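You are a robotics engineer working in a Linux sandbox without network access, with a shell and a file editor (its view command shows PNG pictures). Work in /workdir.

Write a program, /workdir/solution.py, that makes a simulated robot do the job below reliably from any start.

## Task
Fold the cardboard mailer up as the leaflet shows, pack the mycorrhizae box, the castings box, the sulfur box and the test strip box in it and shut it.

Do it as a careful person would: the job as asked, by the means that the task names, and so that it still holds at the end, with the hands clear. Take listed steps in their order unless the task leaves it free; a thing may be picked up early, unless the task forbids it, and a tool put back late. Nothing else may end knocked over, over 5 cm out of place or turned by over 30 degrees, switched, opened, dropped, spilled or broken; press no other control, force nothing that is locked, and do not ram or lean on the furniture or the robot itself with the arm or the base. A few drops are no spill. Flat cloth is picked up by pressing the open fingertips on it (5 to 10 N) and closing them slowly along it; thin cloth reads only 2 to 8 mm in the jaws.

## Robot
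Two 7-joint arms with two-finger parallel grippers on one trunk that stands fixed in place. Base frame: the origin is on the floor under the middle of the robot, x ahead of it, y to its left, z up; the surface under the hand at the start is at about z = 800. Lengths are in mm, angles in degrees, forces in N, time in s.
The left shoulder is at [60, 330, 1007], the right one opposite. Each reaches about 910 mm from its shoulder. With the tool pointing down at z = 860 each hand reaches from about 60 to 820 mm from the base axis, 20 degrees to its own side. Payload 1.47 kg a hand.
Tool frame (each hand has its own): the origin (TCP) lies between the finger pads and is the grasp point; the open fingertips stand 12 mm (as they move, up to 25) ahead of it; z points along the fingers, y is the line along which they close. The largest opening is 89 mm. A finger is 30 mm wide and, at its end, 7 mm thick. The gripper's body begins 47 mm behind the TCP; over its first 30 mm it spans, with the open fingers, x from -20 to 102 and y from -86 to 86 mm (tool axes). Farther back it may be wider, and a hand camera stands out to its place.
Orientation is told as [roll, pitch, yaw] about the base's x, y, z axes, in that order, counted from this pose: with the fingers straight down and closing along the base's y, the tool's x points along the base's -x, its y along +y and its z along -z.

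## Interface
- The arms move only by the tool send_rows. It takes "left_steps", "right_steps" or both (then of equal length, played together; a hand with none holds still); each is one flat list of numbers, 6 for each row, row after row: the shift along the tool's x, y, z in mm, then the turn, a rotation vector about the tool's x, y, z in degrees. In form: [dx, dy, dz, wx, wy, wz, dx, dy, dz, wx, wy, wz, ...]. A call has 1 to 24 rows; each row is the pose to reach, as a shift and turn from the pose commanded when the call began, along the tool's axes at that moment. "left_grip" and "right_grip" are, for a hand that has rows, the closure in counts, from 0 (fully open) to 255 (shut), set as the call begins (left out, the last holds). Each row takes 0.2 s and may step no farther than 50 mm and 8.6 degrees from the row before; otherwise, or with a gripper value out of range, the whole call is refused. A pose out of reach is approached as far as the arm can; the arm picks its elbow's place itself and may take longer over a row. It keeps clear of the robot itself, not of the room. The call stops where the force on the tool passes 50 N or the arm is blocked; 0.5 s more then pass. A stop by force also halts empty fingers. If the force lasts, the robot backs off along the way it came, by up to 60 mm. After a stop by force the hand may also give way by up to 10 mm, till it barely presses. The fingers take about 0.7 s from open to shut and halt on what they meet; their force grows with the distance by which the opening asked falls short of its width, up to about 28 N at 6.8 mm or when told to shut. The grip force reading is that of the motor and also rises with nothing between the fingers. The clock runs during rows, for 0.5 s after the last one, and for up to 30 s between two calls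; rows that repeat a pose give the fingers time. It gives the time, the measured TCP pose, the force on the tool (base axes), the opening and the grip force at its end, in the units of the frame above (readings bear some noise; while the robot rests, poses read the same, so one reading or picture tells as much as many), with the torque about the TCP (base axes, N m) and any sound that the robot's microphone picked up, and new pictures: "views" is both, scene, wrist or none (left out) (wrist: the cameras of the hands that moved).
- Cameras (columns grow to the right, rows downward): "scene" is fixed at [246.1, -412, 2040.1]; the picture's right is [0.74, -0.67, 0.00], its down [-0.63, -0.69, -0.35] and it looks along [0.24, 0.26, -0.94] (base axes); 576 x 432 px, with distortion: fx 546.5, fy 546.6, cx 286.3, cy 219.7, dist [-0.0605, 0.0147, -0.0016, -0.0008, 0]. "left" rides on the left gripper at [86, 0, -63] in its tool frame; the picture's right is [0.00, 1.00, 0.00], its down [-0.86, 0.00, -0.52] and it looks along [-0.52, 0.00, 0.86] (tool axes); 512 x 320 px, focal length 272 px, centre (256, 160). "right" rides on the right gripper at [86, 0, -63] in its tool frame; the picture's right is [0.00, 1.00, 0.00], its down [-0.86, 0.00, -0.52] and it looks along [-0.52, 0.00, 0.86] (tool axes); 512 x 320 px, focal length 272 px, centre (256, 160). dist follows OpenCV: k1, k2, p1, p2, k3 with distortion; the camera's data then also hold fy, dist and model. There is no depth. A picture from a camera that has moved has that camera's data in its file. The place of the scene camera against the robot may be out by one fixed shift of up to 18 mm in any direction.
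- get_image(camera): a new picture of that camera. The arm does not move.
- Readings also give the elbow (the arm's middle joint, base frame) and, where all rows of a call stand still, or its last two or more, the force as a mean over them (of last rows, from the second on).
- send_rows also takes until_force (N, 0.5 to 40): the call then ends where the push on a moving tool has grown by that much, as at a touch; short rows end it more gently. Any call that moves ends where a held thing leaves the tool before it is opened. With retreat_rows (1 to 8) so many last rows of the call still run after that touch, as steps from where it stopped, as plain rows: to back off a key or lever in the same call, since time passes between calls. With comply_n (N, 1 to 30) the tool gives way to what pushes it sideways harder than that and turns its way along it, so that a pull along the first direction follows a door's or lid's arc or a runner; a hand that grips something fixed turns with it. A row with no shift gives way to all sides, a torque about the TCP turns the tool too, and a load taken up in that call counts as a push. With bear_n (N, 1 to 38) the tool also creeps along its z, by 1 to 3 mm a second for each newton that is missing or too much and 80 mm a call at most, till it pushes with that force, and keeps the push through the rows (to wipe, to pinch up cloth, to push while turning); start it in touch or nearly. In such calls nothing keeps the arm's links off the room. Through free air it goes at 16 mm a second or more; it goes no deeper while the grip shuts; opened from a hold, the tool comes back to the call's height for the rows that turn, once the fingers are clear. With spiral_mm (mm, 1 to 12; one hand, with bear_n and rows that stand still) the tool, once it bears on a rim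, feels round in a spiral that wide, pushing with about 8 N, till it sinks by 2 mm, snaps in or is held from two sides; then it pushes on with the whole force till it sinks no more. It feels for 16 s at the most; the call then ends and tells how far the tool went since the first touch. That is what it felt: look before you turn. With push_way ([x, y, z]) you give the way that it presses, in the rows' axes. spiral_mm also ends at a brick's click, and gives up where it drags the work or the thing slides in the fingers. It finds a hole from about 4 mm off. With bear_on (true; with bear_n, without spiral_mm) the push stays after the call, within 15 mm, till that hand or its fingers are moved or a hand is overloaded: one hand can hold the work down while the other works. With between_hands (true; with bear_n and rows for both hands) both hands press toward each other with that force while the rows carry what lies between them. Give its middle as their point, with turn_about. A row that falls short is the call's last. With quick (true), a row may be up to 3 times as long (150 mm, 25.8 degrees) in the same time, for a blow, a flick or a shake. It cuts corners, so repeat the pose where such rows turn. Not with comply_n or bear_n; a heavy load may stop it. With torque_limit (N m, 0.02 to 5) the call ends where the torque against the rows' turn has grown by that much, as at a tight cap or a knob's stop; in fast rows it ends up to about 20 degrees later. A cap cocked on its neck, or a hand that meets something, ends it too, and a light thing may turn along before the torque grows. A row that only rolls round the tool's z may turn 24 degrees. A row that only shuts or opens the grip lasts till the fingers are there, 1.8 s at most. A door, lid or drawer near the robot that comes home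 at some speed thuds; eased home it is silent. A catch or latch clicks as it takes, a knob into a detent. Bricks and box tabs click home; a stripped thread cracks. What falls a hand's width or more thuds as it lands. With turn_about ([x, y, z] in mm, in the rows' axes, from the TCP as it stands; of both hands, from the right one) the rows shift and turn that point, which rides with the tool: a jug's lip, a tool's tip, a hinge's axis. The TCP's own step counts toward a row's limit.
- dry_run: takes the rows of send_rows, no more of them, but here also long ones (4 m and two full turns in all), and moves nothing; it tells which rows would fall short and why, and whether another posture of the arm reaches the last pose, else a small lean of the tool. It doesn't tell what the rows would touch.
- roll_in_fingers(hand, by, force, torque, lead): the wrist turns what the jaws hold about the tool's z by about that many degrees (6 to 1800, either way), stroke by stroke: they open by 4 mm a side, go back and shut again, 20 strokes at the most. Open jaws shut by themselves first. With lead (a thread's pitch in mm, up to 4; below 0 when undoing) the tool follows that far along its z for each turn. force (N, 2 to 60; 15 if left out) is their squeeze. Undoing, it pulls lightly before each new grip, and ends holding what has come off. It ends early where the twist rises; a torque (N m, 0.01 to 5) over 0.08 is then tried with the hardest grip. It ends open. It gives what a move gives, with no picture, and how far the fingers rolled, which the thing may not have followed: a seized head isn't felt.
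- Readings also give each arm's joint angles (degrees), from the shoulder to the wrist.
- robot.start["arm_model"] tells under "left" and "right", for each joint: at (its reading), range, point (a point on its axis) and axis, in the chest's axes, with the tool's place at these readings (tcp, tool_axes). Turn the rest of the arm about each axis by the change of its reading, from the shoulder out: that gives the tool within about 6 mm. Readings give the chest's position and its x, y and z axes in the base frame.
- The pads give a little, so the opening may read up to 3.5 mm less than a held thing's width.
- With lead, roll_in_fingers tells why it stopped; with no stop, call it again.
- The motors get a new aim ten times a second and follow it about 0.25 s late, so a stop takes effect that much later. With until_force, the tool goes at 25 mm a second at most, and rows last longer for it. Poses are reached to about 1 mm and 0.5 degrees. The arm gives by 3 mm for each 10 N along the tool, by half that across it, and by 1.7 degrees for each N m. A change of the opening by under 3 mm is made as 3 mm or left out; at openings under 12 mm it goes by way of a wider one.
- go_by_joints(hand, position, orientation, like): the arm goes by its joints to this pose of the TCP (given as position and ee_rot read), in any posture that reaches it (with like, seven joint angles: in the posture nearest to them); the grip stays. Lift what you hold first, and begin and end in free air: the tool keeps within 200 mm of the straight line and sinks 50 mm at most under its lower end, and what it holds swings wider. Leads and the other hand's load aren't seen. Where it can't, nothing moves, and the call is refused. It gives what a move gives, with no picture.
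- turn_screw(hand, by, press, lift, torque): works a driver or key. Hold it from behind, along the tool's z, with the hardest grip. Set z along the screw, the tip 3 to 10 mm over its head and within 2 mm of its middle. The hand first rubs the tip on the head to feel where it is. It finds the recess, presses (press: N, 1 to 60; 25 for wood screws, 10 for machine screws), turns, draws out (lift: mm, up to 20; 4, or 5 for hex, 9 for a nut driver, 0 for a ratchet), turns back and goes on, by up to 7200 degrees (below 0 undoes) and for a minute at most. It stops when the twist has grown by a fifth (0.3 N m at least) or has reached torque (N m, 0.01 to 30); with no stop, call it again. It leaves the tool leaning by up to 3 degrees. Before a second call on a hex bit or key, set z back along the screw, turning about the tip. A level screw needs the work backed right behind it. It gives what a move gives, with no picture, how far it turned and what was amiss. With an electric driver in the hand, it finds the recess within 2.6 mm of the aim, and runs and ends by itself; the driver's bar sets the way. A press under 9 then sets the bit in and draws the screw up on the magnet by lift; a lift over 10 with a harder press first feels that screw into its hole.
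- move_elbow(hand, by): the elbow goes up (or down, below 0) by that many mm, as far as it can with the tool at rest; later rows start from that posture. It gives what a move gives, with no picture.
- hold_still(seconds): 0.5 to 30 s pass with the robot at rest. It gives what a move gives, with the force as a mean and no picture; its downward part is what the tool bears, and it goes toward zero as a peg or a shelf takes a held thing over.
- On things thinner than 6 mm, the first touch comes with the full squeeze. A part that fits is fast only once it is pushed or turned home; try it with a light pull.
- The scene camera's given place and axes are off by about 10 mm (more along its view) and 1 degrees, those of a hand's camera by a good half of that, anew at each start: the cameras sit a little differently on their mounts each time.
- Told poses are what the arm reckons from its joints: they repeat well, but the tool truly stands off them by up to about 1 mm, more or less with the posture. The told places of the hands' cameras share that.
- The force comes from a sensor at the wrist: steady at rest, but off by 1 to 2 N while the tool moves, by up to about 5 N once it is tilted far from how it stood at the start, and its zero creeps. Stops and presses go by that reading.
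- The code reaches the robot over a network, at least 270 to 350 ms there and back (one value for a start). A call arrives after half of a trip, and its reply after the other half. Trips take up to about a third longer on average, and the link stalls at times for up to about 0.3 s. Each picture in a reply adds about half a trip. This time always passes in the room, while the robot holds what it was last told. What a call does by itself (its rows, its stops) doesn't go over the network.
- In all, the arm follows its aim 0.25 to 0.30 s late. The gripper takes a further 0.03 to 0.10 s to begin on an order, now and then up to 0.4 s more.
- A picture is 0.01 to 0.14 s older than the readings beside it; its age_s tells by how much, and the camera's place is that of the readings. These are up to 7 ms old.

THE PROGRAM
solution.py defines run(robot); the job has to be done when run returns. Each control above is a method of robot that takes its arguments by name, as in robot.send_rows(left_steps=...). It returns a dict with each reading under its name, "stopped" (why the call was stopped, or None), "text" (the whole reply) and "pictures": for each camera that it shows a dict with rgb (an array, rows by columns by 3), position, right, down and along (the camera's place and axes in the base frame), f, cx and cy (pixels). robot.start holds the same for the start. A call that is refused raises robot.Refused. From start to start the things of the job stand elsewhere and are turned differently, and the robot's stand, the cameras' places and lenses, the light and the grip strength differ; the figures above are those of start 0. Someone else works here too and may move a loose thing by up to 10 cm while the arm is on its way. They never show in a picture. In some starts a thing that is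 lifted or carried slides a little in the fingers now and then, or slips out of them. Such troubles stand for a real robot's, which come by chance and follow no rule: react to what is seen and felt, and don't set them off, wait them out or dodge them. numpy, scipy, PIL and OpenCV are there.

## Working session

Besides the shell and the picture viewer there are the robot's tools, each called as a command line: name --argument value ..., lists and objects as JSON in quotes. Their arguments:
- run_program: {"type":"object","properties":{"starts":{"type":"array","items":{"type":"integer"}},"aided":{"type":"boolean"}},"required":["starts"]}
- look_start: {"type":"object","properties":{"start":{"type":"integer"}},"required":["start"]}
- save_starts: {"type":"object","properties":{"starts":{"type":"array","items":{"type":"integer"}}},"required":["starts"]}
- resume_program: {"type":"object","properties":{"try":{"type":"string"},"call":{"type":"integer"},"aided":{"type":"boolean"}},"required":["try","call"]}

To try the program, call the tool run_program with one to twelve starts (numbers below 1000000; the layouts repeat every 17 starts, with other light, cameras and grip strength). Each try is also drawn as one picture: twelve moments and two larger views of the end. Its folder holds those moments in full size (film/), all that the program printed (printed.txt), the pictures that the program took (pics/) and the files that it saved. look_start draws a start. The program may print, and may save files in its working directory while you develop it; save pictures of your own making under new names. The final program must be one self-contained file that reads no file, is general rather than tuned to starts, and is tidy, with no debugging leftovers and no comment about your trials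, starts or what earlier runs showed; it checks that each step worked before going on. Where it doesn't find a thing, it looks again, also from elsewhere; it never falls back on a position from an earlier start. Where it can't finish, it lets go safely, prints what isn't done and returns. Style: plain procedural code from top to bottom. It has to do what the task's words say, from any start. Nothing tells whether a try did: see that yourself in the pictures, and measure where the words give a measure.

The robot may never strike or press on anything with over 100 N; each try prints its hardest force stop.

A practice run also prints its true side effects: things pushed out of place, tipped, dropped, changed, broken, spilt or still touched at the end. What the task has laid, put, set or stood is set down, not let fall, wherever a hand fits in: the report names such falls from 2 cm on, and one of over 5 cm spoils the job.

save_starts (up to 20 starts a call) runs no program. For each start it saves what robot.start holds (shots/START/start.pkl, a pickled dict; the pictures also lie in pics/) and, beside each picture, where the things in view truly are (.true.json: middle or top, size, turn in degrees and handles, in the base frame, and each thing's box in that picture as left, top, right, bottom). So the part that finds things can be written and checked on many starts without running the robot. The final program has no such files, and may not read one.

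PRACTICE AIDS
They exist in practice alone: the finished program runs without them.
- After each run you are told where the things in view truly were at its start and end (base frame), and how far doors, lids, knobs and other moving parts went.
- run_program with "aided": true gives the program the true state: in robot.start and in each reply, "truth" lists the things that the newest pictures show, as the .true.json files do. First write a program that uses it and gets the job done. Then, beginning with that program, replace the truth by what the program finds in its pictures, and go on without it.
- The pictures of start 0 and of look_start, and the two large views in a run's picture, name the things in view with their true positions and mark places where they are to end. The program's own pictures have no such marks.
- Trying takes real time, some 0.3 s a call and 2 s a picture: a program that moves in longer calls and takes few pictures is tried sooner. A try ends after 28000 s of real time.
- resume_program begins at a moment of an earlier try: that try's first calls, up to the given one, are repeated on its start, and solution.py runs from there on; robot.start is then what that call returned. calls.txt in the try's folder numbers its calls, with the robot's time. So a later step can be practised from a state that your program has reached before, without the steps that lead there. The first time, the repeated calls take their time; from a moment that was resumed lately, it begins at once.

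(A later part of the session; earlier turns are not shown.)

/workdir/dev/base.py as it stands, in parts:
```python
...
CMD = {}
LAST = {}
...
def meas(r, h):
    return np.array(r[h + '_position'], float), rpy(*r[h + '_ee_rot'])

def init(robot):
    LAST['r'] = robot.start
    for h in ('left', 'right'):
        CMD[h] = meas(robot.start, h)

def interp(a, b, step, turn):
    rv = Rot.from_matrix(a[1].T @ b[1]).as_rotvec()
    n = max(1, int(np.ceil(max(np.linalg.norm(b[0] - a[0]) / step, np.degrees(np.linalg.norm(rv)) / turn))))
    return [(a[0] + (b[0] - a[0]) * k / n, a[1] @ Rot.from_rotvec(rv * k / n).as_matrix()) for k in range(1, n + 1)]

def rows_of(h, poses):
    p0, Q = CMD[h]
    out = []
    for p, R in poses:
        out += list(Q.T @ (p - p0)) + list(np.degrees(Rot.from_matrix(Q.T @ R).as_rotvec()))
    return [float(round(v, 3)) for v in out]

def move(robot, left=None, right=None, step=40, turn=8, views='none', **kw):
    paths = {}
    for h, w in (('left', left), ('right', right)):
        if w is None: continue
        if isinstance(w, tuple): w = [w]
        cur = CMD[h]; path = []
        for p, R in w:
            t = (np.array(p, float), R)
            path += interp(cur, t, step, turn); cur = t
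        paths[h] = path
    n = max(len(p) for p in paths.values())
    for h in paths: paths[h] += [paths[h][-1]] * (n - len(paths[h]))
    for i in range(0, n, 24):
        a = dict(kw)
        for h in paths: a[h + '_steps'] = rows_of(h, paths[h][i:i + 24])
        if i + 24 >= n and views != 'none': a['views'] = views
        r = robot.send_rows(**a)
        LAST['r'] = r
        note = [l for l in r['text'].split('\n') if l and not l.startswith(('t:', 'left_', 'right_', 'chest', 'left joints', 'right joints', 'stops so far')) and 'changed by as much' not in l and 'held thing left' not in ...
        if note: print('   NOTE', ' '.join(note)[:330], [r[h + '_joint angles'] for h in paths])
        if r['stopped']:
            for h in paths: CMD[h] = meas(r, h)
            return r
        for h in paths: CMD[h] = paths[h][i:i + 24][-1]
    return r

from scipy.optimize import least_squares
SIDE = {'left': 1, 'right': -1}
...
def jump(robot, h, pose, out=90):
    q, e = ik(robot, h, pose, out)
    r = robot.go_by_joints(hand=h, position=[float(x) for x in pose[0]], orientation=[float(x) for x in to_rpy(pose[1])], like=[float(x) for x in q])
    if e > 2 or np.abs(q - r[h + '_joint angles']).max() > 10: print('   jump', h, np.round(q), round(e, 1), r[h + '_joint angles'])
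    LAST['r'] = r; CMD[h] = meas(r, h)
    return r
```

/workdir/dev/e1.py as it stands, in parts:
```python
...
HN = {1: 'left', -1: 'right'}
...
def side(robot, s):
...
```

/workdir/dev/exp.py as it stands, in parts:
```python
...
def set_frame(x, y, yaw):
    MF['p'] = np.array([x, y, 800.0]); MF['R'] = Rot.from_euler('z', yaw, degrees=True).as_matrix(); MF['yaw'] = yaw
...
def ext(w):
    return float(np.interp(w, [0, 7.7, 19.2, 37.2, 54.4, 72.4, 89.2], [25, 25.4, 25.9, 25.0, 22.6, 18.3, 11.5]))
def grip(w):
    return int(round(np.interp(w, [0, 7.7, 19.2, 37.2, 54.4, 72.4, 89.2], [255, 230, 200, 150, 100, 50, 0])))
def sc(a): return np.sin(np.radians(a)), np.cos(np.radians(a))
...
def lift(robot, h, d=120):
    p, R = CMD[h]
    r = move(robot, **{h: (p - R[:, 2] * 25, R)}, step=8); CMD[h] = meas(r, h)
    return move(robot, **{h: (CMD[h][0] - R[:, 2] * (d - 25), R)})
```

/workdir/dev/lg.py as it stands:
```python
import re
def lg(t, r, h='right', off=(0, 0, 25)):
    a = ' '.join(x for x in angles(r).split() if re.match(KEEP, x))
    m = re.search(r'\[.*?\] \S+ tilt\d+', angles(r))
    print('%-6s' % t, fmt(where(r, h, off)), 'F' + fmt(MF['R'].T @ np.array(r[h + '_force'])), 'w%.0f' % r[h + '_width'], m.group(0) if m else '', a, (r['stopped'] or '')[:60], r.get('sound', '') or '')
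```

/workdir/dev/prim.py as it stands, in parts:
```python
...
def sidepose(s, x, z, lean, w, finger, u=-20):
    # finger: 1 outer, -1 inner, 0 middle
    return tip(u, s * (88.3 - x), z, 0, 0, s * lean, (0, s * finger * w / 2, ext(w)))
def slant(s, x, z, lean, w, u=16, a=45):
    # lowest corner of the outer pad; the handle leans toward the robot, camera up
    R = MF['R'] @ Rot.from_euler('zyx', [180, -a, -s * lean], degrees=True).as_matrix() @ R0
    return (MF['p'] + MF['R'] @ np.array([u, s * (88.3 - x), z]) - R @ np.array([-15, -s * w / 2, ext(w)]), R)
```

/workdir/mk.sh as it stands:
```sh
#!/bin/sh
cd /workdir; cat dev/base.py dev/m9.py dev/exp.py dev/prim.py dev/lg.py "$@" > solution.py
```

```bash
cd /workdir; python3 - <<'EOF'
s=open('dev/base.py').read()
a=s.index('def move('); b=s.index('from scipy.optimize')
s=s[:a]+'''import re
def move(robot, left=None, right=None, step=40, turn=8, views='none', **kw):
    todo = {h: [w] if isinstance(w, tuple) else list(w) for h, w in (('left', left), ('right', right)) if w is not None}
    heard = ''
    for attempt in range(40):
        paths = {}
        for h, w in todo.items():
            cur = CMD[h]; paths[h] = []
            for t in w:
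                paths[h] += interp(cur, t, step * 1.001, turn * 1.001); cur = t
        n = max(len(p) for p in paths.values())
        for h in paths: paths[h] += [paths[h][-1]] * (n - len(paths[h]))
        a = dict(kw, **{h + '_steps': rows_of(h, paths[h][:24]) for h in paths})
        if n <= 24 and views != 'none': a['views'] = views
        r = LAST['r'] = robot.send_rows(**a)
        note = [l for l in r['text'].split('\\n') if l and not l.startswith(('t:', 'left_', 'right_', 'chest', 'left joints', 'right joints', 'stops so far')) and 'changed by as much' not in l and 'held thing left' not in l]
        if note: print('   NOTE', ' '.join(note)[:330])
        heard += ' '.join(re.findall('heard: (.*)', r['text'])); r['heard'] = heard
        done = min(n, 24)
        if r['stopped']:
            for h in paths: CMD[h] = meas(r, h)
            if 'held thing left' not in r['stopped']: return r
            m = re.search(r'row (\\d+)', r['stopped']); done = int(m.group(1)) - 1 if m else done - 1
        else:
            for h in paths: CMD[h] = paths[h][done - 1]
        if done == n: return r
        todo = {h: paths[h][done:] for h in paths}
    return r

'''+s[b:]
open('dev/base.py','w').write(s)
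e=open('dev/e1.py').read()
a=e.index('def run')
open('dev/e1.py','w').write(e[:a])
open('dev/r1.py','w').write(e[a:])
EOF
cat > dev/e3.py <<'EOF'
def press(robot, s):
    W = HN[s]; U = -10
    P = lambda x, z, l: sidepose(s, x, z, l, 0, 0, U)
    r = move(robot, **{W: [P(-100, 110, 40)] + [P(-58 * sc(a)[1] - 6 * sc(a)[0], 1.5 + 58 * sc(a)[0] - 1 * sc(a)[1], 40) for a in range(40, 95, 5)], W + '_grip': 255}, step=15); lg('sweep2', r, W)
    for x, z, l in ((8, 55, 40), (13, 51, 40), (9, 48, 20), (4, 45, 0)):
        r = move(robot, **{W: P(x, z, l)}, step=3, turn=5); lg('press', r, W)
    r = robot.hold_still(seconds=4); lg('wait', r, W)
    r = move(robot, **{W: [P(2, 58, 0), P(-20, 75, 10), P(-40, 110, 20), P(-110, 150, 10)]}, step=10, views='both'); lg('up', r, W)
def close(robot, s):
    W = HN[s]
    w = 30; oa = (-15, -s * w / 2, ext(w)); om = (-15, 0, 25.5)
    P = lambda x, z, l, w=30: slant(s, x, z, l, w)
    def A(a, r=47): 
        sn, c = sc(a); return P(-r * c - 1.5 * sn, 1.5 + r * sn - 1.5 * c, 30)
    jump(robot, W, P(-90, 120, 30))
    r = move(robot, **{W: [P(-85, 90, 30), P(-52, 34, 30)], W + '_grip': grip(w)}, step=15); lg('near', r, W, oa)
    r = move(robot, **{W: [A(a) for a in range(40, 91, 10)]}, step=5); lg('sweep', r, W, oa)
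    r = move(robot, **{W: [P(-1.5, 45, 0), P(-1.5, 18, 0)]}, step=3, turn=5); lg('roll', r, W, oa)
    r = move(robot, **{W: [P(-1.5, 17, 0, 22), P(-1.5, 16, 0, 14)] + [P(-1.5, 16, 0, 12)], W + '_grip': grip(12)}); lg('narrow', r, W, om)
    for k in range(3):
        r = move(robot, **{W: P(-1.5, -1, 0, 10)}, step=4); lg('palm', r, W, om)
        r = move(robot, **{W: [P(-1.5, -1, 0, 10)] * 3, W + '_grip': 255}); lg('shut', r, W, om); heard = r['heard']
        r = move(robot, **{W: [P(-1.5, -1, 0, 10)] * 3, W + '_grip': grip(15)}); lg('relax', r, W, om); heard += r['heard']
        if 'click' in heard: break
def clamp(robot, s):
    W = HN[s]
    r = move(robot, **{W: [slant(s, -1.5, -1, 0, 10)] * 3, W + '_grip': 255}); lg('clamp', r, W)
def unclamp(robot, s):
    W = HN[s]
    r = move(robot, **{W: [slant(s, -1.5, 12, 0, 10)] * 3, W + '_grip': grip(24)})
    r = move(robot, **{W: [slant(s, -1.5, 70, 0, 10), slant(s, -90, 120, 20, 10)]}, views='both'); lg('up', r, W)
EOF
cat > dev/t1.py <<'EOF'
def run(robot):
    global KEEP
    KEEP = 'B=|F=|low|lwt|liw|lfe|lbe'
    init(robot); set_frame(514.4, 29, 2.5)
    move(robot, right=[slant(-1, -1.5, 70, 0, 10), slant(-1, -1.5, 14, 0, 10), slant(-1, -1.5, -1, 0, 10)], step=10); clamp(robot, -1)
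    move(robot, left=[CMD['left']] * 3, left_grip=grip(25)); r = lift(robot, 'left', 110); lg('lift', r, 'left')
    side(robot, 1); press(robot, 1); close(robot, 1); unclamp(robot, 1); unclamp(robot, -1)
EOF
./mk.sh dev/e1.py dev/e3.py dev/t1.py; tail -1 runs/052_start9/calls.txt
```

```text
151 385.8 s send_rows
```

resume_program --try "052_start9" --call 151 --aided true

```text
start 9: the program ran to its end; ended at 476 s after 39 calls; force stops 0; side effects: none; picture: runs/053_start9/film.png
truly, at the start (base frame, mm): cardboard mailer middle [599.0, 67.0, 801.0], turned -100.0 degrees; mycorrhizae box middle [522.0, 305.0, 810.0], turned -31.0 degrees; cardboard mailer inside top [603.0, 66.0, 803.0], turned -100.0 degrees; castings box middle [617.0, 309.0, 810.0], turned -9.0 degrees; sulfur box middle [499.0, -262.0, 810.0], turned 16.0 degrees; test strip box middle [615.0, -255.0, 810.0], turned 11.0 degrees; cardboard mailer right front ear middle [505.0, -26.0, 801.0], turned to -0.0 degrees (shut 90.0, open 0.0); cardboard mailer right inner wall middle [569.0, -105.0, 801.0], turned to -0.0 degrees (shut 90.0, open 0.0); cardboard mailer right wall top middle [574.0, -76.0, 801.0], turned to -0.0 degrees (shut 90.0, open 0.0); cardboard mailer right outer wall middle [579.0, -47.0, 801.0], turned to -0.0 degrees (shut 90.0, open 0.0); cardboard mailer front wall middle [522.0, 80.0, 801.0], turned to 0.0 degrees (shut 90.0, open 0.0); cardboard mailer right back ear middle [656.0, -52.0, 801.0], turned to 0.0 degrees (shut 90.0, open 0.0); cardboard mailer back wall middle [676.0, 53.0, 801.0], turned to -0.0 degrees (shut 90.0, open 0.0); cardboard mailer left front ear middle [542.0, 185.0, 801.0], turned to -0.0 degrees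 (shut 90.0, open 0.0); cardboard mailer right lid wing middle [735.0, -55.0, 801.0], turned to 0.0 degrees (shut 90.0, open 0.0); cardboard mailer lid middle [751.0, 40.0, 801.0], turned to -0.0 degrees (shut 90.0, open 0.0)
truly, at the end (base frame, mm): cardboard mailer middle [513.0, 31.0, 801.0], turned -87.0 degrees; mycorrhizae box middle [522.0, 305.0, 810.0], turned -31.0 degrees; cardboard mailer inside top [517.0, 31.0, 803.0], turned -87.0 degrees; castings box middle [617.0, 309.0, 810.0], turned -9.0 degrees; sulfur box middle [499.0, -262.0, 810.0], turned 16.0 degrees; test strip box middle [615.0, -255.0, 810.0], turned 11.0 degrees; cardboard mailer left lid wing middle [563.0, 129.0, 905.0], turned to 2.3 degrees (shut 90.0, open 0.0); cardboard mailer right lid wing middle [573.0, -63.0, 905.0], turned to 0.1 degrees (shut 90.0, open 0.0); cardboard mailer right wall top middle [517.0, -54.0, 854.0], turned to 90.7 degrees (shut 90.0, open 0.0); cardboard mailer tuck flap middle [572.0, 34.0, 977.0], turned to -0.0 degrees (shut 90.0, open 0.0); cardboard mailer right outer wall middle [517.0, -57.0, 828.0], turned to 89.5 degrees (shut 90.0, open 0.0); cardboard mailer left back ear middle [539.0, 120.0, 827.0], turned to 83.7 degrees (shut 90.0, open 0.0); cardboard mailer left inner wall middle [505.0, 200.0, 816.0], turned to 34.8 degrees (shut 90.0, open 0.0); cardboard mailer right back ear middle [546.0, -53.0, 827.0], turned to 89.4 degrees (shut 90.0, open 0.0); cardboard mailer right inner wall middle [516.0, -50.0, 829.0], turned to 88.5 degrees (shut 90.0, open 0.0); cardboard mailer left front ear middle [479.0, 118.0, 827.0], turned to 79.9 degrees (shut 90.0, open 0.0)
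truly, parts that move: cardboard mailer right front ear turns from 90 (shut) to 0 (open) degrees: -0 at the start, -0 to 89.5 on the way, 89.4 at the end; cardboard mailer right inner wall turns from 90 (shut) to 0 (open) degrees: -0 at the start, -0 to 109.8 on the way, 88.5 at the end; cardboard mailer right wall top turns from 90 (shut) to 0 (open) degrees: -0 at the start, -0 to 92.2 on the way, 90.7 at the end; cardboard mailer right outer wall turns from 90 (shut) to 0 (open) degrees: -0 at the start, -0 to 90.4 on the way, 89.5 at the end; cardboard mailer front wall turns from 90 (shut) to 0 (open) degrees: 0 at the start, 0 to 89.5 on the way, 89.5 at the end; cardboard mailer right back ear turns from 90 (shut) to 0 (open) degrees: 0 at the start, 0 to 91 on the way, 89.4 at the end; cardboard mailer back wall turns from 90 (shut) to 0 (open) degrees: -0 at the start, -0 to 88.5 on the way, 88.5 at the end; cardboard mailer left front ear turns from 90 (shut) to 0 (open) degrees: -0 at the start, -0 to 90.5 on the way, 79.9 at the end
n the other arm); the commanded pose is now the measured one
roll   (22.8,91.6,53.6) F(1.1,0.5,1.7) w30 [513, 32, 802] 3 tilt0 lbe=83.7 lfe=79.9 stopped in row 7 (right hand): the arm was blocked (hand on  
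   NOTE left hand out of reach, approached as far as the arm can: row 1 (row 1: the arm would meet the other arm; short by 19.0 mm and 5.0 degrees) the left forearm leant on something, up to 14 N
narrow (22.6,76.3,54.9) F(0.3,-0.2,-0.2) w13 [513, 32, 802] 3 tilt0 lbe=83.7 lfe=79.9  
   NOTE the left forearm leant on something, up to 13 N stopped in row 1 (left hand): the arm was blocked (forearm on the other arm); the commanded pose is now the measured one
palm   (22.8,76.6,55.3) F(-0.3,0.1,-0.8) w13 [513, 31, 802] 3 tilt0 lbe=83.7 lfe=79.9 stopped in row 1 (left hand): the arm was blocked (forearm o 
   NOTE left hand out of reach, approached as far as the arm can: row 1 (row 1: the arm would meet the other arm; short by 28.0 mm and 4.0 degrees) the left forearm leant on something, up to 20 N
shut   (24.6,76.8,57.0) F(0.9,-0.2,0.4) w0 [512, 32, 802] 3 tilt0 lbe=83.7 lfe=79.9  
   NOTE the left forearm leant on something, up to 13 N
relax  (24.5,76.5,57.0) F(0.2,-0.0,-0.3) w15 [511, 32, 802] 3 tilt0 lbe=83.7 lfe=79.9  
   NOTE the left forearm leant on something, up to 10 N
palm   (24.6,76.5,57.1) F(0.3,-0.1,-0.2) w15 [511, 32, 802] 3 tilt0 lbe=83.7 lfe=79.9  
   NOTE the left forearm leant on something, up to 10 N
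shut   (22.7,75.6,55.5) F(0.2,-0.4,-0.4) w0 [512, 32, 802] 3 tilt0 lbe=83.7 lfe=79.9  
   NOTE the left forearm leant on something, up to 14 N
relax  (23.5,76.9,56.2) F(0.8,0.2,0.4) w15 [513, 30, 802] 3 tilt0 lbe=83.7 lfe=79.9  
   NOTE the left forearm leant on something, up to 12 N
palm   (23.7,76.7,56.5) F(0.4,-0.2,0.0) w15 [513, 30, 802] 3 tilt0 lbe=83.7 lfe=79.9  
   NOTE the left forearm leant on something, up to 12 N
shut   (23.6,76.5,56.5) F(0.3,-0.1,-0.2) w0 [513, 31, 802] 3 tilt0 lbe=83.7 lfe=79.9  
   NOTE the left forearm leant on something, up to 10 N
relax  (23.8,76.4,56.6) F(0.1,-0.1,-0.2) w15 [513, 31, 802] 3 tilt0 lbe=83.7 lfe=79.9  
   NOTE the left forearm leant on something, up to 10 N
   NOTE left hand out of reach, approached as far as the arm can: row 4 (row 4: joint 1 at its end (1 is at the shoulder); short by 11.0 mm and 2.0 degrees)
up     (30.6,145.2,155.9) F(0.2,-0.1,-0.3) w24 [513, 31, 802] 3 tilt0 B=88.4 F=89.5  
up     (27.1,-175.6,138.1) F(-0.1,0.3,-0.5) w23 [513, 31, 801] 3 tilt0 lbe=83.7 lfe=79.9 liw=34.8
```

```bash
cd /workdir; cut -c1-260 runs/053_start9/printed.txt | head -36; sed -n '150,175p' runs/053_start9/calls.txt
```

```text
clamp  (26.8,-85.0,17.2) F(1.1,-2.2,14.4) w10 [514, 29, 802] 3 tilt0 lbe=90.2 lfe=90.1  
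lift   (-15.3,85.6,120.8) F(-0.3,-0.1,-0.2) w25 [514, 31, 802] 3 tilt0 B=87.8 F=89.4  
table  (-25.5,203.4,0.3) F(-0.7,0.0,3.0) w45 [514, 32, 802] 3 tilt0 B=87.9 lfe=88.8  
arc    (-24.0,172.7,43.7) F(-3.2,9.7,11.9) w46 [515, 27, 802] 2 tilt0 B=88.2 lfe=88.7 liw=55.4 lwt=1.8  
deep   (-25.2,160.7,39.6) F(-0.8,2.3,2.8) w46 [515, 28, 802] 3 tilt0 B=88.3 lfe=88.7 liw=72.4 lwt=8.7  
sweep  (-9.4,100.1,81.9) F(-0.0,-0.1,0.0) w45 [514, 29, 802] 3 tilt0 B=88.3 F=89.4 lbe=83.7 lfe=88.7  
sweep  (-10.2,52.1,74.0) F(0.0,0.0,0.0) w45 [514, 30, 802] 3 tilt0 B=88.3 lbe=83.7 lfe=88.7  
rel    (-9.8,226.6,90.4) F(-0.0,-0.4,-0.2) w45 [514, 31, 802] 3 tilt0 B=88.4 F=89.4 liw=35  
sweep2 (-10.4,94.0,60.5) F(-0.2,-0.3,0.1) w0 [514, 31, 802] 3 tilt0 lbe=83.7 lfe=88.7  
press  (-10.0,80.1,56.1) F(-0.0,-0.1,0.0) w0 [514, 32, 802] 3 tilt0 lbe=83.7 lfe=88.7  
press  (-9.8,75.2,51.9) F(-0.0,-0.2,-0.2) w0 [514, 32, 802] 3 tilt0 lbe=83.7 lfe=88.7  
press  (-9.8,78.8,48.3) F(-0.1,-0.1,-0.2) w0 [514, 32, 802] 3 tilt0 lbe=83.7 lfe=88.7  
press  (-10.0,84.1,45.1) F(0.0,0.1,-0.1) w0 [514, 32, 802] 3 tilt0 lbe=83.7 lfe=79.9  
wait   (-10.1,84.2,45.2) F(0.1,0.1,0.0) w0 [514, 32, 802] 3 tilt0 lbe=83.7 lfe=79.9  
up     (-9.9,198.4,149.6) F(0.2,-0.5,-0.3) w0 [514, 32, 802] 3 tilt0 B=88.5 F=89.4 liw=35  
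   jump left [  65.  -15.  -51.  136.  170.   -3. -145.] 0.0 [61.9, -14.3, -45.7, 136.2, 161.1, -2.5, -134.4]
near   (16.1,139.5,34.6) F(0.1,-0.0,-0.1) w30 [514, 32, 802] 3 tilt0 lbe=83.7 lfe=79.9 liw=35  
sweep  (15.9,88.3,48.7) F(0.3,-0.1,-0.2) w30 [514, 32, 802] 3 tilt0 B=87.8 lbe=83.7 lfe=79.9  
   NOTE left hand out of reach, approached as far as the arm can: row 6 (row 6: the arm would meet the other arm; short by 4.0 mm and 7.0 degrees) the left forearm leant on something, up to 36 N stopped in row 7 (right hand): the arm was blocked (hand on the o
roll   (22.8,91.6,53.6) F(1.1,0.5,1.7) w30 [513, 32, 802] 3 tilt0 lbe=83.7 lfe=79.9 stopped in row 7 (right hand): the arm was blocked (hand on  
   NOTE left hand out of reach, approached as far as the arm can: row 1 (row 1: the arm would meet the other arm; short by 19.0 mm and 5.0 degrees) the left forearm leant on something, up to 14 N
narrow (22.6,76.3,54.9) F(0.3,-0.2,-0.2) w13 [513, 32, 802] 3 tilt0 lbe=83.7 lfe=79.9  
   NOTE the left forearm leant on something, up to 13 N stopped in row 1 (left hand): the arm was blocked (forearm on the other arm); the commanded pose is now the measured one
palm   (22.8,76.6,55.3) F(-0.3,0.1,-0.8) w13 [513, 31, 802] 3 tilt0 lbe=83.7 lfe=79.9 stopped in row 1 (left hand): the arm was blocked (forearm o 
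   NOTE left hand out of reach, approached as far as the arm can: row 1 (row 1: the arm would meet the other arm; short by 28.0 mm and 4.0 degrees) the left forearm leant on something, up to 20 N
shut   (24.6,76.8,57.0) F(0.9,-0.2,0.4) w0 [512, 32, 802] 3 tilt0 lbe=83.7 lfe=79.9  
   NOTE the left forearm leant on something, up to 13 N
relax  (24.5,76.5,57.0) F(0.2,-0.0,-0.3) w15 [511, 32, 802] 3 tilt0 lbe=83.7 lfe=79.9  
   NOTE the left forearm leant on something, up to 10 N
palm   (24.6,76.5,57.1) F(0.3,-0.1,-0.2) w15 [511, 32, 802] 3 tilt0 lbe=83.7 lfe=79.9  
   NOTE the left forearm leant on something, up to 10 N
shut   (22.7,75.6,55.5) F(0.2,-0.4,-0.4) w0 [512, 32, 802] 3 tilt0 lbe=83.7 lfe=79.9  
   NOTE the left forearm leant on something, up to 14 N
relax  (23.5,76.9,56.2) F(0.8,0.2,0.4) w15 [513, 30, 802] 3 tilt0 lbe=83.7 lfe=79.9  
   NOTE the left forearm leant on something, up to 12 N
palm   (23.7,76.7,56.5) F(0.4,-0.2,0.0) w15 [513, 30, 802] 3 tilt0 lbe=83.7 lfe=79.9  
150 384.5 s send_rows
151 385.8 s send_rows
152 389.1 s send_rows
153 390.9 s send_rows
154 392.5 s send_rows
155 394.2 s send_rows
156 395.6 s send_rows
157 397.8 s send_rows
158 399.2 s send_rows
159 401.1 s send_rows
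160 404.4 s send_rows
161 405.7 s send_rows
162 407.8 s send_rows
163 409.4 s send_rows
164 415.3 s hold_still
165 417.5 s send_rows
166 422.2 s send_rows
167 424.1 s send_rows
168 425.6 s send_rows
169 427.9 s send_rows
170 429.8 s send_rows
171 434.6 s hold_still
172 439.2 s send_rows
173 444.9 s go_by_joints
174 447.4 s send_rows
175 451.1 s send_rows
```

View /workdir/runs/053_start9/film.png

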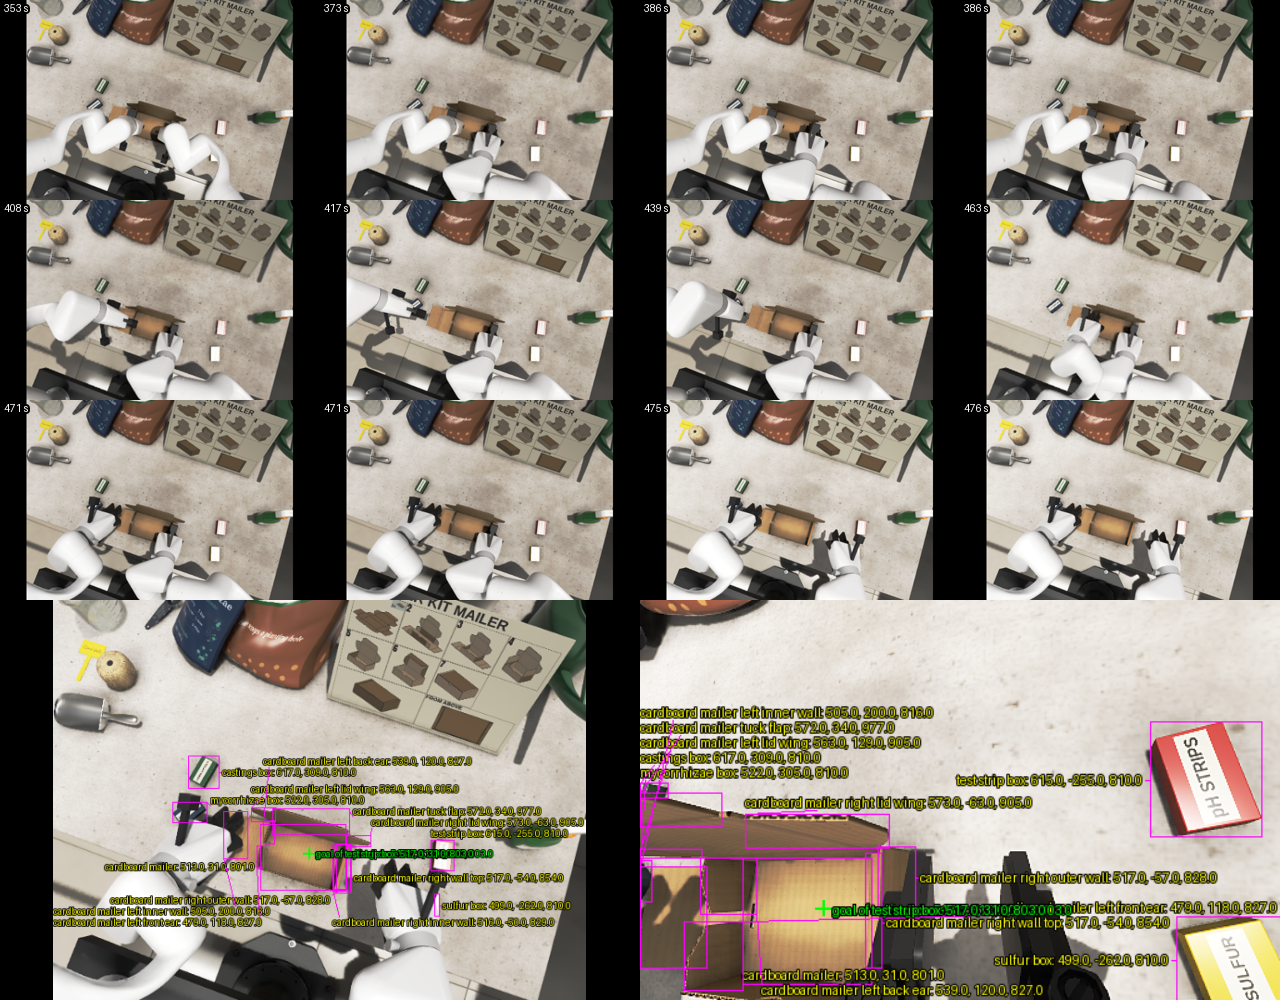

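```bash
cd /workdir; cat mk.sh; for f in base.py exp.py prim.py lg.py; do echo "#### $f"; cat dev/$f; done
```

```text
#!/bin/sh
cd /workdir; cat dev/base.py dev/m9.py dev/exp.py dev/prim.py dev/lg.py "$@" > solution.py
#### base.py
import numpy as np, cv2, json, time
from scipy.spatial.transform import Rotation as Rot
from PIL import Image

R0 = np.diag([-1.0, 1.0, -1.0])
CMD = {}
LAST = {}

def rpy(r, p, y):
    return Rot.from_euler('xyz', [r, p, y], degrees=True).as_matrix() @ R0

def to_rpy(R):
    return Rot.from_matrix(R @ R0.T).as_euler('xyz', degrees=True)

def meas(r, h):
    return np.array(r[h + '_position'], float), rpy(*r[h + '_ee_rot'])

def init(robot):
    LAST['r'] = robot.start
    for h in ('left', 'right'):
        CMD[h] = meas(robot.start, h)

def interp(a, b, step, turn):
    rv = Rot.from_matrix(a[1].T @ b[1]).as_rotvec()
    n = max(1, int(np.ceil(max(np.linalg.norm(b[0] - a[0]) / step, np.degrees(np.linalg.norm(rv)) / turn))))
    return [(a[0] + (b[0] - a[0]) * k / n, a[1] @ Rot.from_rotvec(rv * k / n).as_matrix()) for k in range(1, n + 1)]

def rows_of(h, poses):
    p0, Q = CMD[h]
    out = []
    for p, R in poses:
        out += list(Q.T @ (p - p0)) + list(np.degrees(Rot.from_matrix(Q.T @ R).as_rotvec()))
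    return [float(round(v, 3)) for v in out]

import re
def move(robot, left=None, right=None, step=40, turn=8, views='none', **kw):
    todo = {h: [w] if isinstance(w, tuple) else list(w) for h, w in (('left', left), ('right', right)) if w is not None}
    heard = ''
    for attempt in range(40):
        paths = {}
        for h, w in todo.items():
            cur = CMD[h]; paths[h] = []
            for t in w:
                paths[h] += interp(cur, t, step * 1.001, turn * 1.001); cur = t
        n = max(len(p) for p in paths.values())
        for h in paths: paths[h] += [paths[h][-1]] * (n - len(paths[h]))
        a = dict(kw, **{h + '_steps': rows_of(h, paths[h][:24]) for h in paths})
        if n <= 24 and views != 'none': a['views'] = views
        r = LAST['r'] = robot.send_rows(**a)
        note = [l for l in r['text'].split('\n') if l and not l.startswith(('t:', 'left_', 'right_', 'chest', 'left joints', 'right joints', 'stops so far')) and 'changed by as much' not in l and 'held thing left' not in l]
        if note: print('   NOTE', ' '.join(note)[:330])
        heard += ' '.join(re.findall('heard: (.*)', r['text'])); r['heard'] = heard
        done = min(n, 24)
        if r['stopped']:
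            for h in paths: CMD[h] = meas(r, h)
            if 'held thing left' not in r['stopped']: return r
            m = re.search(r'row (\d+)', r['stopped']); done = int(m.group(1)) - 1 if m else done - 1
        else:
            for h in paths: CMD[h] = paths[h][done - 1]
        if done == n: return r
        todo = {h: paths[h][done:] for h in paths}
    return r

from scipy.optimize import least_squares
SIDE = {'left': 1, 'right': -1}
def fk(robot, h, q):
    m = robot.start['arm_model'][h] if 'arm_model' in robot.start else MODEL[h]
    R, t, pts = np.eye(3), np.zeros(3), []
    for a, p, d in zip(m['axis'], m['point'], np.radians(np.array(q) - m['at'])):
        p = np.array(p); pts.append(R @ p + t)
        Q = cv2.Rodrigues(np.array(a) * d)[0]
        R, t = R @ Q, R @ (p - Q @ p) + t
    C, c = np.array(robot.start['chest axes']).T, np.array(robot.start['chest position'])
    return C @ (R @ m['tcp'] + t) + c, C @ R @ np.array(m['tool_axes']).T, np.array(pts) @ C.T + c
def ik(robot, h, pose, out=90):
    s = SIDE[h]
    az = np.degrees(np.arctan2(330 - s * pose[0][1], pose[0][0] - 60))
    yaw = s * to_rpy(pose[1])[2]
    q0 = np.array([az - 15, 10, 20, 110, 0, 80, np.clip((az + yaw + 25) % 360 - 195, -170, 170)])
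    def res(q):
        p, R, J = fk(robot, h, q)
        n = np.cross([0, 0, s], J[4] - J[0]); n /= np.linalg.norm(n)
        return np.r_[p - pose[0], 200 * cv2.Rodrigues(R.T @ pose[1])[0].ravel(), 0.02 * ((J[3] - J[0]) @ n - out), 0.003 * (q - q0)]
    lim = np.array([[-170, -110, -170, 3, -170, -90, -168], [170, 112, 170, 175, 170, 172, 168]], float)
    f = least_squares(res, np.clip(q0, lim[0] + 1, lim[1] - 1), bounds=lim)
    return f.x, np.linalg.norm(f.fun[:6])
def jump(robot, h, pose, out=90):
    q, e = ik(robot, h, pose, out)
    r = robot.go_by_joints(hand=h, position=[float(x) for x in pose[0]], orientation=[float(x) for x in to_rpy(pose[1])], like=[float(x) for x in q])
    if e > 2 or np.abs(q - r[h + '_joint angles']).max() > 10: print('   jump', h, np.round(q), round(e, 1), r[h + '_joint angles'])
    LAST['r'] = r; CMD[h] = meas(r, h)
    return r
#### exp.py

MF = {}
def set_frame(x, y, yaw):
    MF['p'] = np.array([x, y, 800.0]); MF['R'] = Rot.from_euler('z', yaw, degrees=True).as_matrix(); MF['yaw'] = yaw
def frame_truth(robot):
    for t in robot.start['truth']:
        if t['name'] == 'cardboard mailer': set_frame(t['centre'][0], t['centre'][1], t['yaw'] + 90)
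def tip(u, v, z, yaw=0, tu=0, tv=0, off=(0, 0, 25)):
    """tu: the handle leans toward +u; tv: toward +v."""
    a = np.array([np.tan(np.radians(tu)), np.tan(np.radians(tv)), 1.0]); a /= np.linalg.norm(a)
    ax = np.cross([0, 0, 1.0], a); s = np.linalg.norm(ax)
    L = Rot.from_rotvec(ax / s * np.arctan2(s, a[2])).as_matrix() if s > 1e-9 else np.eye(3)
    R = MF['R'] @ L @ rpy(0, 0, yaw)
    return (MF['p'] + MF['R'] @ np.array([u, v, z], float) - R @ np.array(off, float), R)
def where(r, h, off=(0, 0, 25)):
    p, R = meas(r, h)
    return MF['R'].T @ (p + R @ np.array(off, float) - MF['p'])
SH = {'front wall': 'F', 'back wall': 'B', 'lid': 'LID', 'tuck flap': 'TUCK'}
def angles(r):
    out = []
    for t in r.get('truth', []):
        n = t['name'].replace('cardboard mailer ', '')
        if 'now' in t and abs(t['now']) > 0.5:
            out.append('%s=%g' % (SH.get(n, ''.join(w[0] for w in n.split())), round(t['now'], 1)))
        if t['name'] == 'cardboard mailer':
            out.append('@%s %d tilt%d' % ([int(c) for c in t['centre']], t['yaw'] + 90, t['tilt']))
    return ' '.join(sorted(out))
def log(tag, r):
    s = '%-10s t=%.0f' % (tag, r['t'])
    for h in ('left', 'right'):
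        s += ' | %s %s F%s w%.0f' % (h[0].upper(), fmt(where(r, h)), fmt(MF['R'].T @ np.array(r[h + '_force'])), r[h + '_width'])
    extra = [l for l in r['text'].split('\n') if l and not l.startswith(('t:', 'left_', 'right_', 'chest', 'left joints', 'right joints'))]
    print(s, '|', angles(r), ' '.join(e.replace('the force on the tool changed by as much as was asked','touch').split('; the commanded')[0] for e in extra))

def fmt(a):
    return '(' + ','.join('%.1f' % x for x in a) + ')'
def ext(w):
    return float(np.interp(w, [0, 7.7, 19.2, 37.2, 54.4, 72.4, 89.2], [25, 25.4, 25.9, 25.0, 22.6, 18.3, 11.5]))
def grip(w):
    return int(round(np.interp(w, [0, 7.7, 19.2, 37.2, 54.4, 72.4, 89.2], [255, 230, 200, 150, 100, 50, 0])))
def sc(a): return np.sin(np.radians(a)), np.cos(np.radians(a))
def lg(t, r, h='right', off=(0, 0, 25)):
    print('%-7s' % t, fmt(where(r, h, off)), 'F' + fmt(MF['R'].T @ np.array(r[h + '_force'])), 'w%.0f' % r[h + '_width'], angles(r), (r['stopped'] or '')[:60], r.get('sound', '') or '')
def hold(robot, h, u, v, yaw, tu, tv, w=72, n=25):
    o = (0, 0, ext(w))
    move(robot, **{h: tip(u, v, 12, yaw, tu, tv, o), h + '_grip': grip(w)})
    move(robot, **{h: tip(u, v, -2, yaw, tu, tv, o)}, until_force=5, step=2)
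    return move(robot, **{h: [CMD[h]] * 4}, bear_n=n, bear_on=True)
def up(robot, h, dz):
    CMD[h] = (CMD[h][0], CMD[h][1])
    return move(robot, **{h: (CMD[h][0] + [0, 0, dz], CMD[h][1])})
def settle(h):
    m = meas(LAST['r'], h)
    if np.linalg.norm(m[0] - CMD[h][0]) > 8: print(LAST['r']['text']); raise SystemExit
    CMD[h] = m
def reframe(r):
    for t in r['truth']:
        if t['name'] == 'cardboard mailer': set_frame(t['centre'][0], t['centre'][1], t['yaw'] + 90)
def hold(robot, h, u, v, yaw, tu, tv, w=72, n=25, z=12):
    o = (0, 0, ext(w))
    move(robot, **{h: tip(u, v, z, yaw, tu, tv, o), h + '_grip': grip(w)})
    settle(h)
    move(robot, **{h: tip(u, v, 0, yaw, tu, tv, o)}, step=4)
    r = move(robot, **{h: [CMD[h]] * 5}, bear_n=n, bear_on=True); lg('hold', r, h, o)
    return r
def lift(robot, h, d=120):
    p, R = CMD[h]
    r = move(robot, **{h: (p - R[:, 2] * 25, R)}, step=8); CMD[h] = meas(r, h)
    return move(robot, **{h: (CMD[h][0] - R[:, 2] * (d - 25), R)})
#### prim.py
def lidpose(a, s=1):
    # upper corner of the closed fingers under the wing
    sn, c = sc(a); rad = np.interp(a, [20, 60], [120, 110])
    lean = np.interp(a, [12, 35], [50, 65]); v = np.interp(a, [12, 20, 40], [108, 104, 88])
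    gap = 1.5 + 9 * sn + (118 - v) / np.tan(np.radians(lean)) * max(c, 0)
    return tip(51.5 + rad * c + gap * sn, s * v, max(1.5 + rad * sn - gap * c, 26), s * 90, 0, s * lean, (15, 0, 25))
def earpath(s, e):
    # inward travel, outward offset, tilt away from the ear, outward lean
    if e < 0: way = [(-30, 35, 20, 20), (0, 35, 18, 20), (18, 28, 8, 20), (30, 15, 0, 20), (30, -20, 0, 20)]
    else: way = [(-30, 35, 20, 45), (0, 35, 15, 45), (18, 28, 0, 45), (30, 15, -12, 35), (30, -20, -18, 22)]
    return [tip(e * (53.5 - a), s * (85 + b), 15, 0, e * t, s * l) for a, b, t, l in way]
def chainpt(a, t, d):
    # point on the back of the inner wall: x inward from the outer crease, z up
    p = np.array([0, 1.5])
    for L, b in ((53, a), (6.7, a + min(t, 11)), (d, a + t)):
        sn, c = sc(b); p = p + L * np.array([-c, sn])
    return p + 1.5 * np.array([-sn, -c])
def sidepose(s, x, z, lean, w, finger, u=-20):
    # finger: 1 outer, -1 inner, 0 middle
    return tip(u, s * (88.3 - x), z, 0, 0, s * lean, (0, s * finger * w / 2, ext(w)))
def slant(s, x, z, lean, w, u=16, a=45):
    # lowest corner of the outer pad; the handle leans toward the robot, camera up
    R = MF['R'] @ Rot.from_euler('zyx', [180, -a, -s * lean], degrees=True).as_matrix() @ R0
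    return (MF['p'] + MF['R'] @ np.array([u, s * (88.3 - x), z]) - R @ np.array([-15, -s * w / 2, ext(w)]), R)
#### lg.py
import re
def lg(t, r, h='right', off=(0, 0, 25)):
    a = ' '.join(x for x in angles(r).split() if re.match(KEEP, x))
    m = re.search(r'\[.*?\] \S+ tilt\d+', angles(r))
    print('%-6s' % t, fmt(where(r, h, off)), 'F' + fmt(MF['R'].T @ np.array(r[h + '_force'])), 'w%.0f' % r[h + '_width'], m.group(0) if m else '', a, (r['stopped'] or '')[:60], r.get('sound', '') or '')
```

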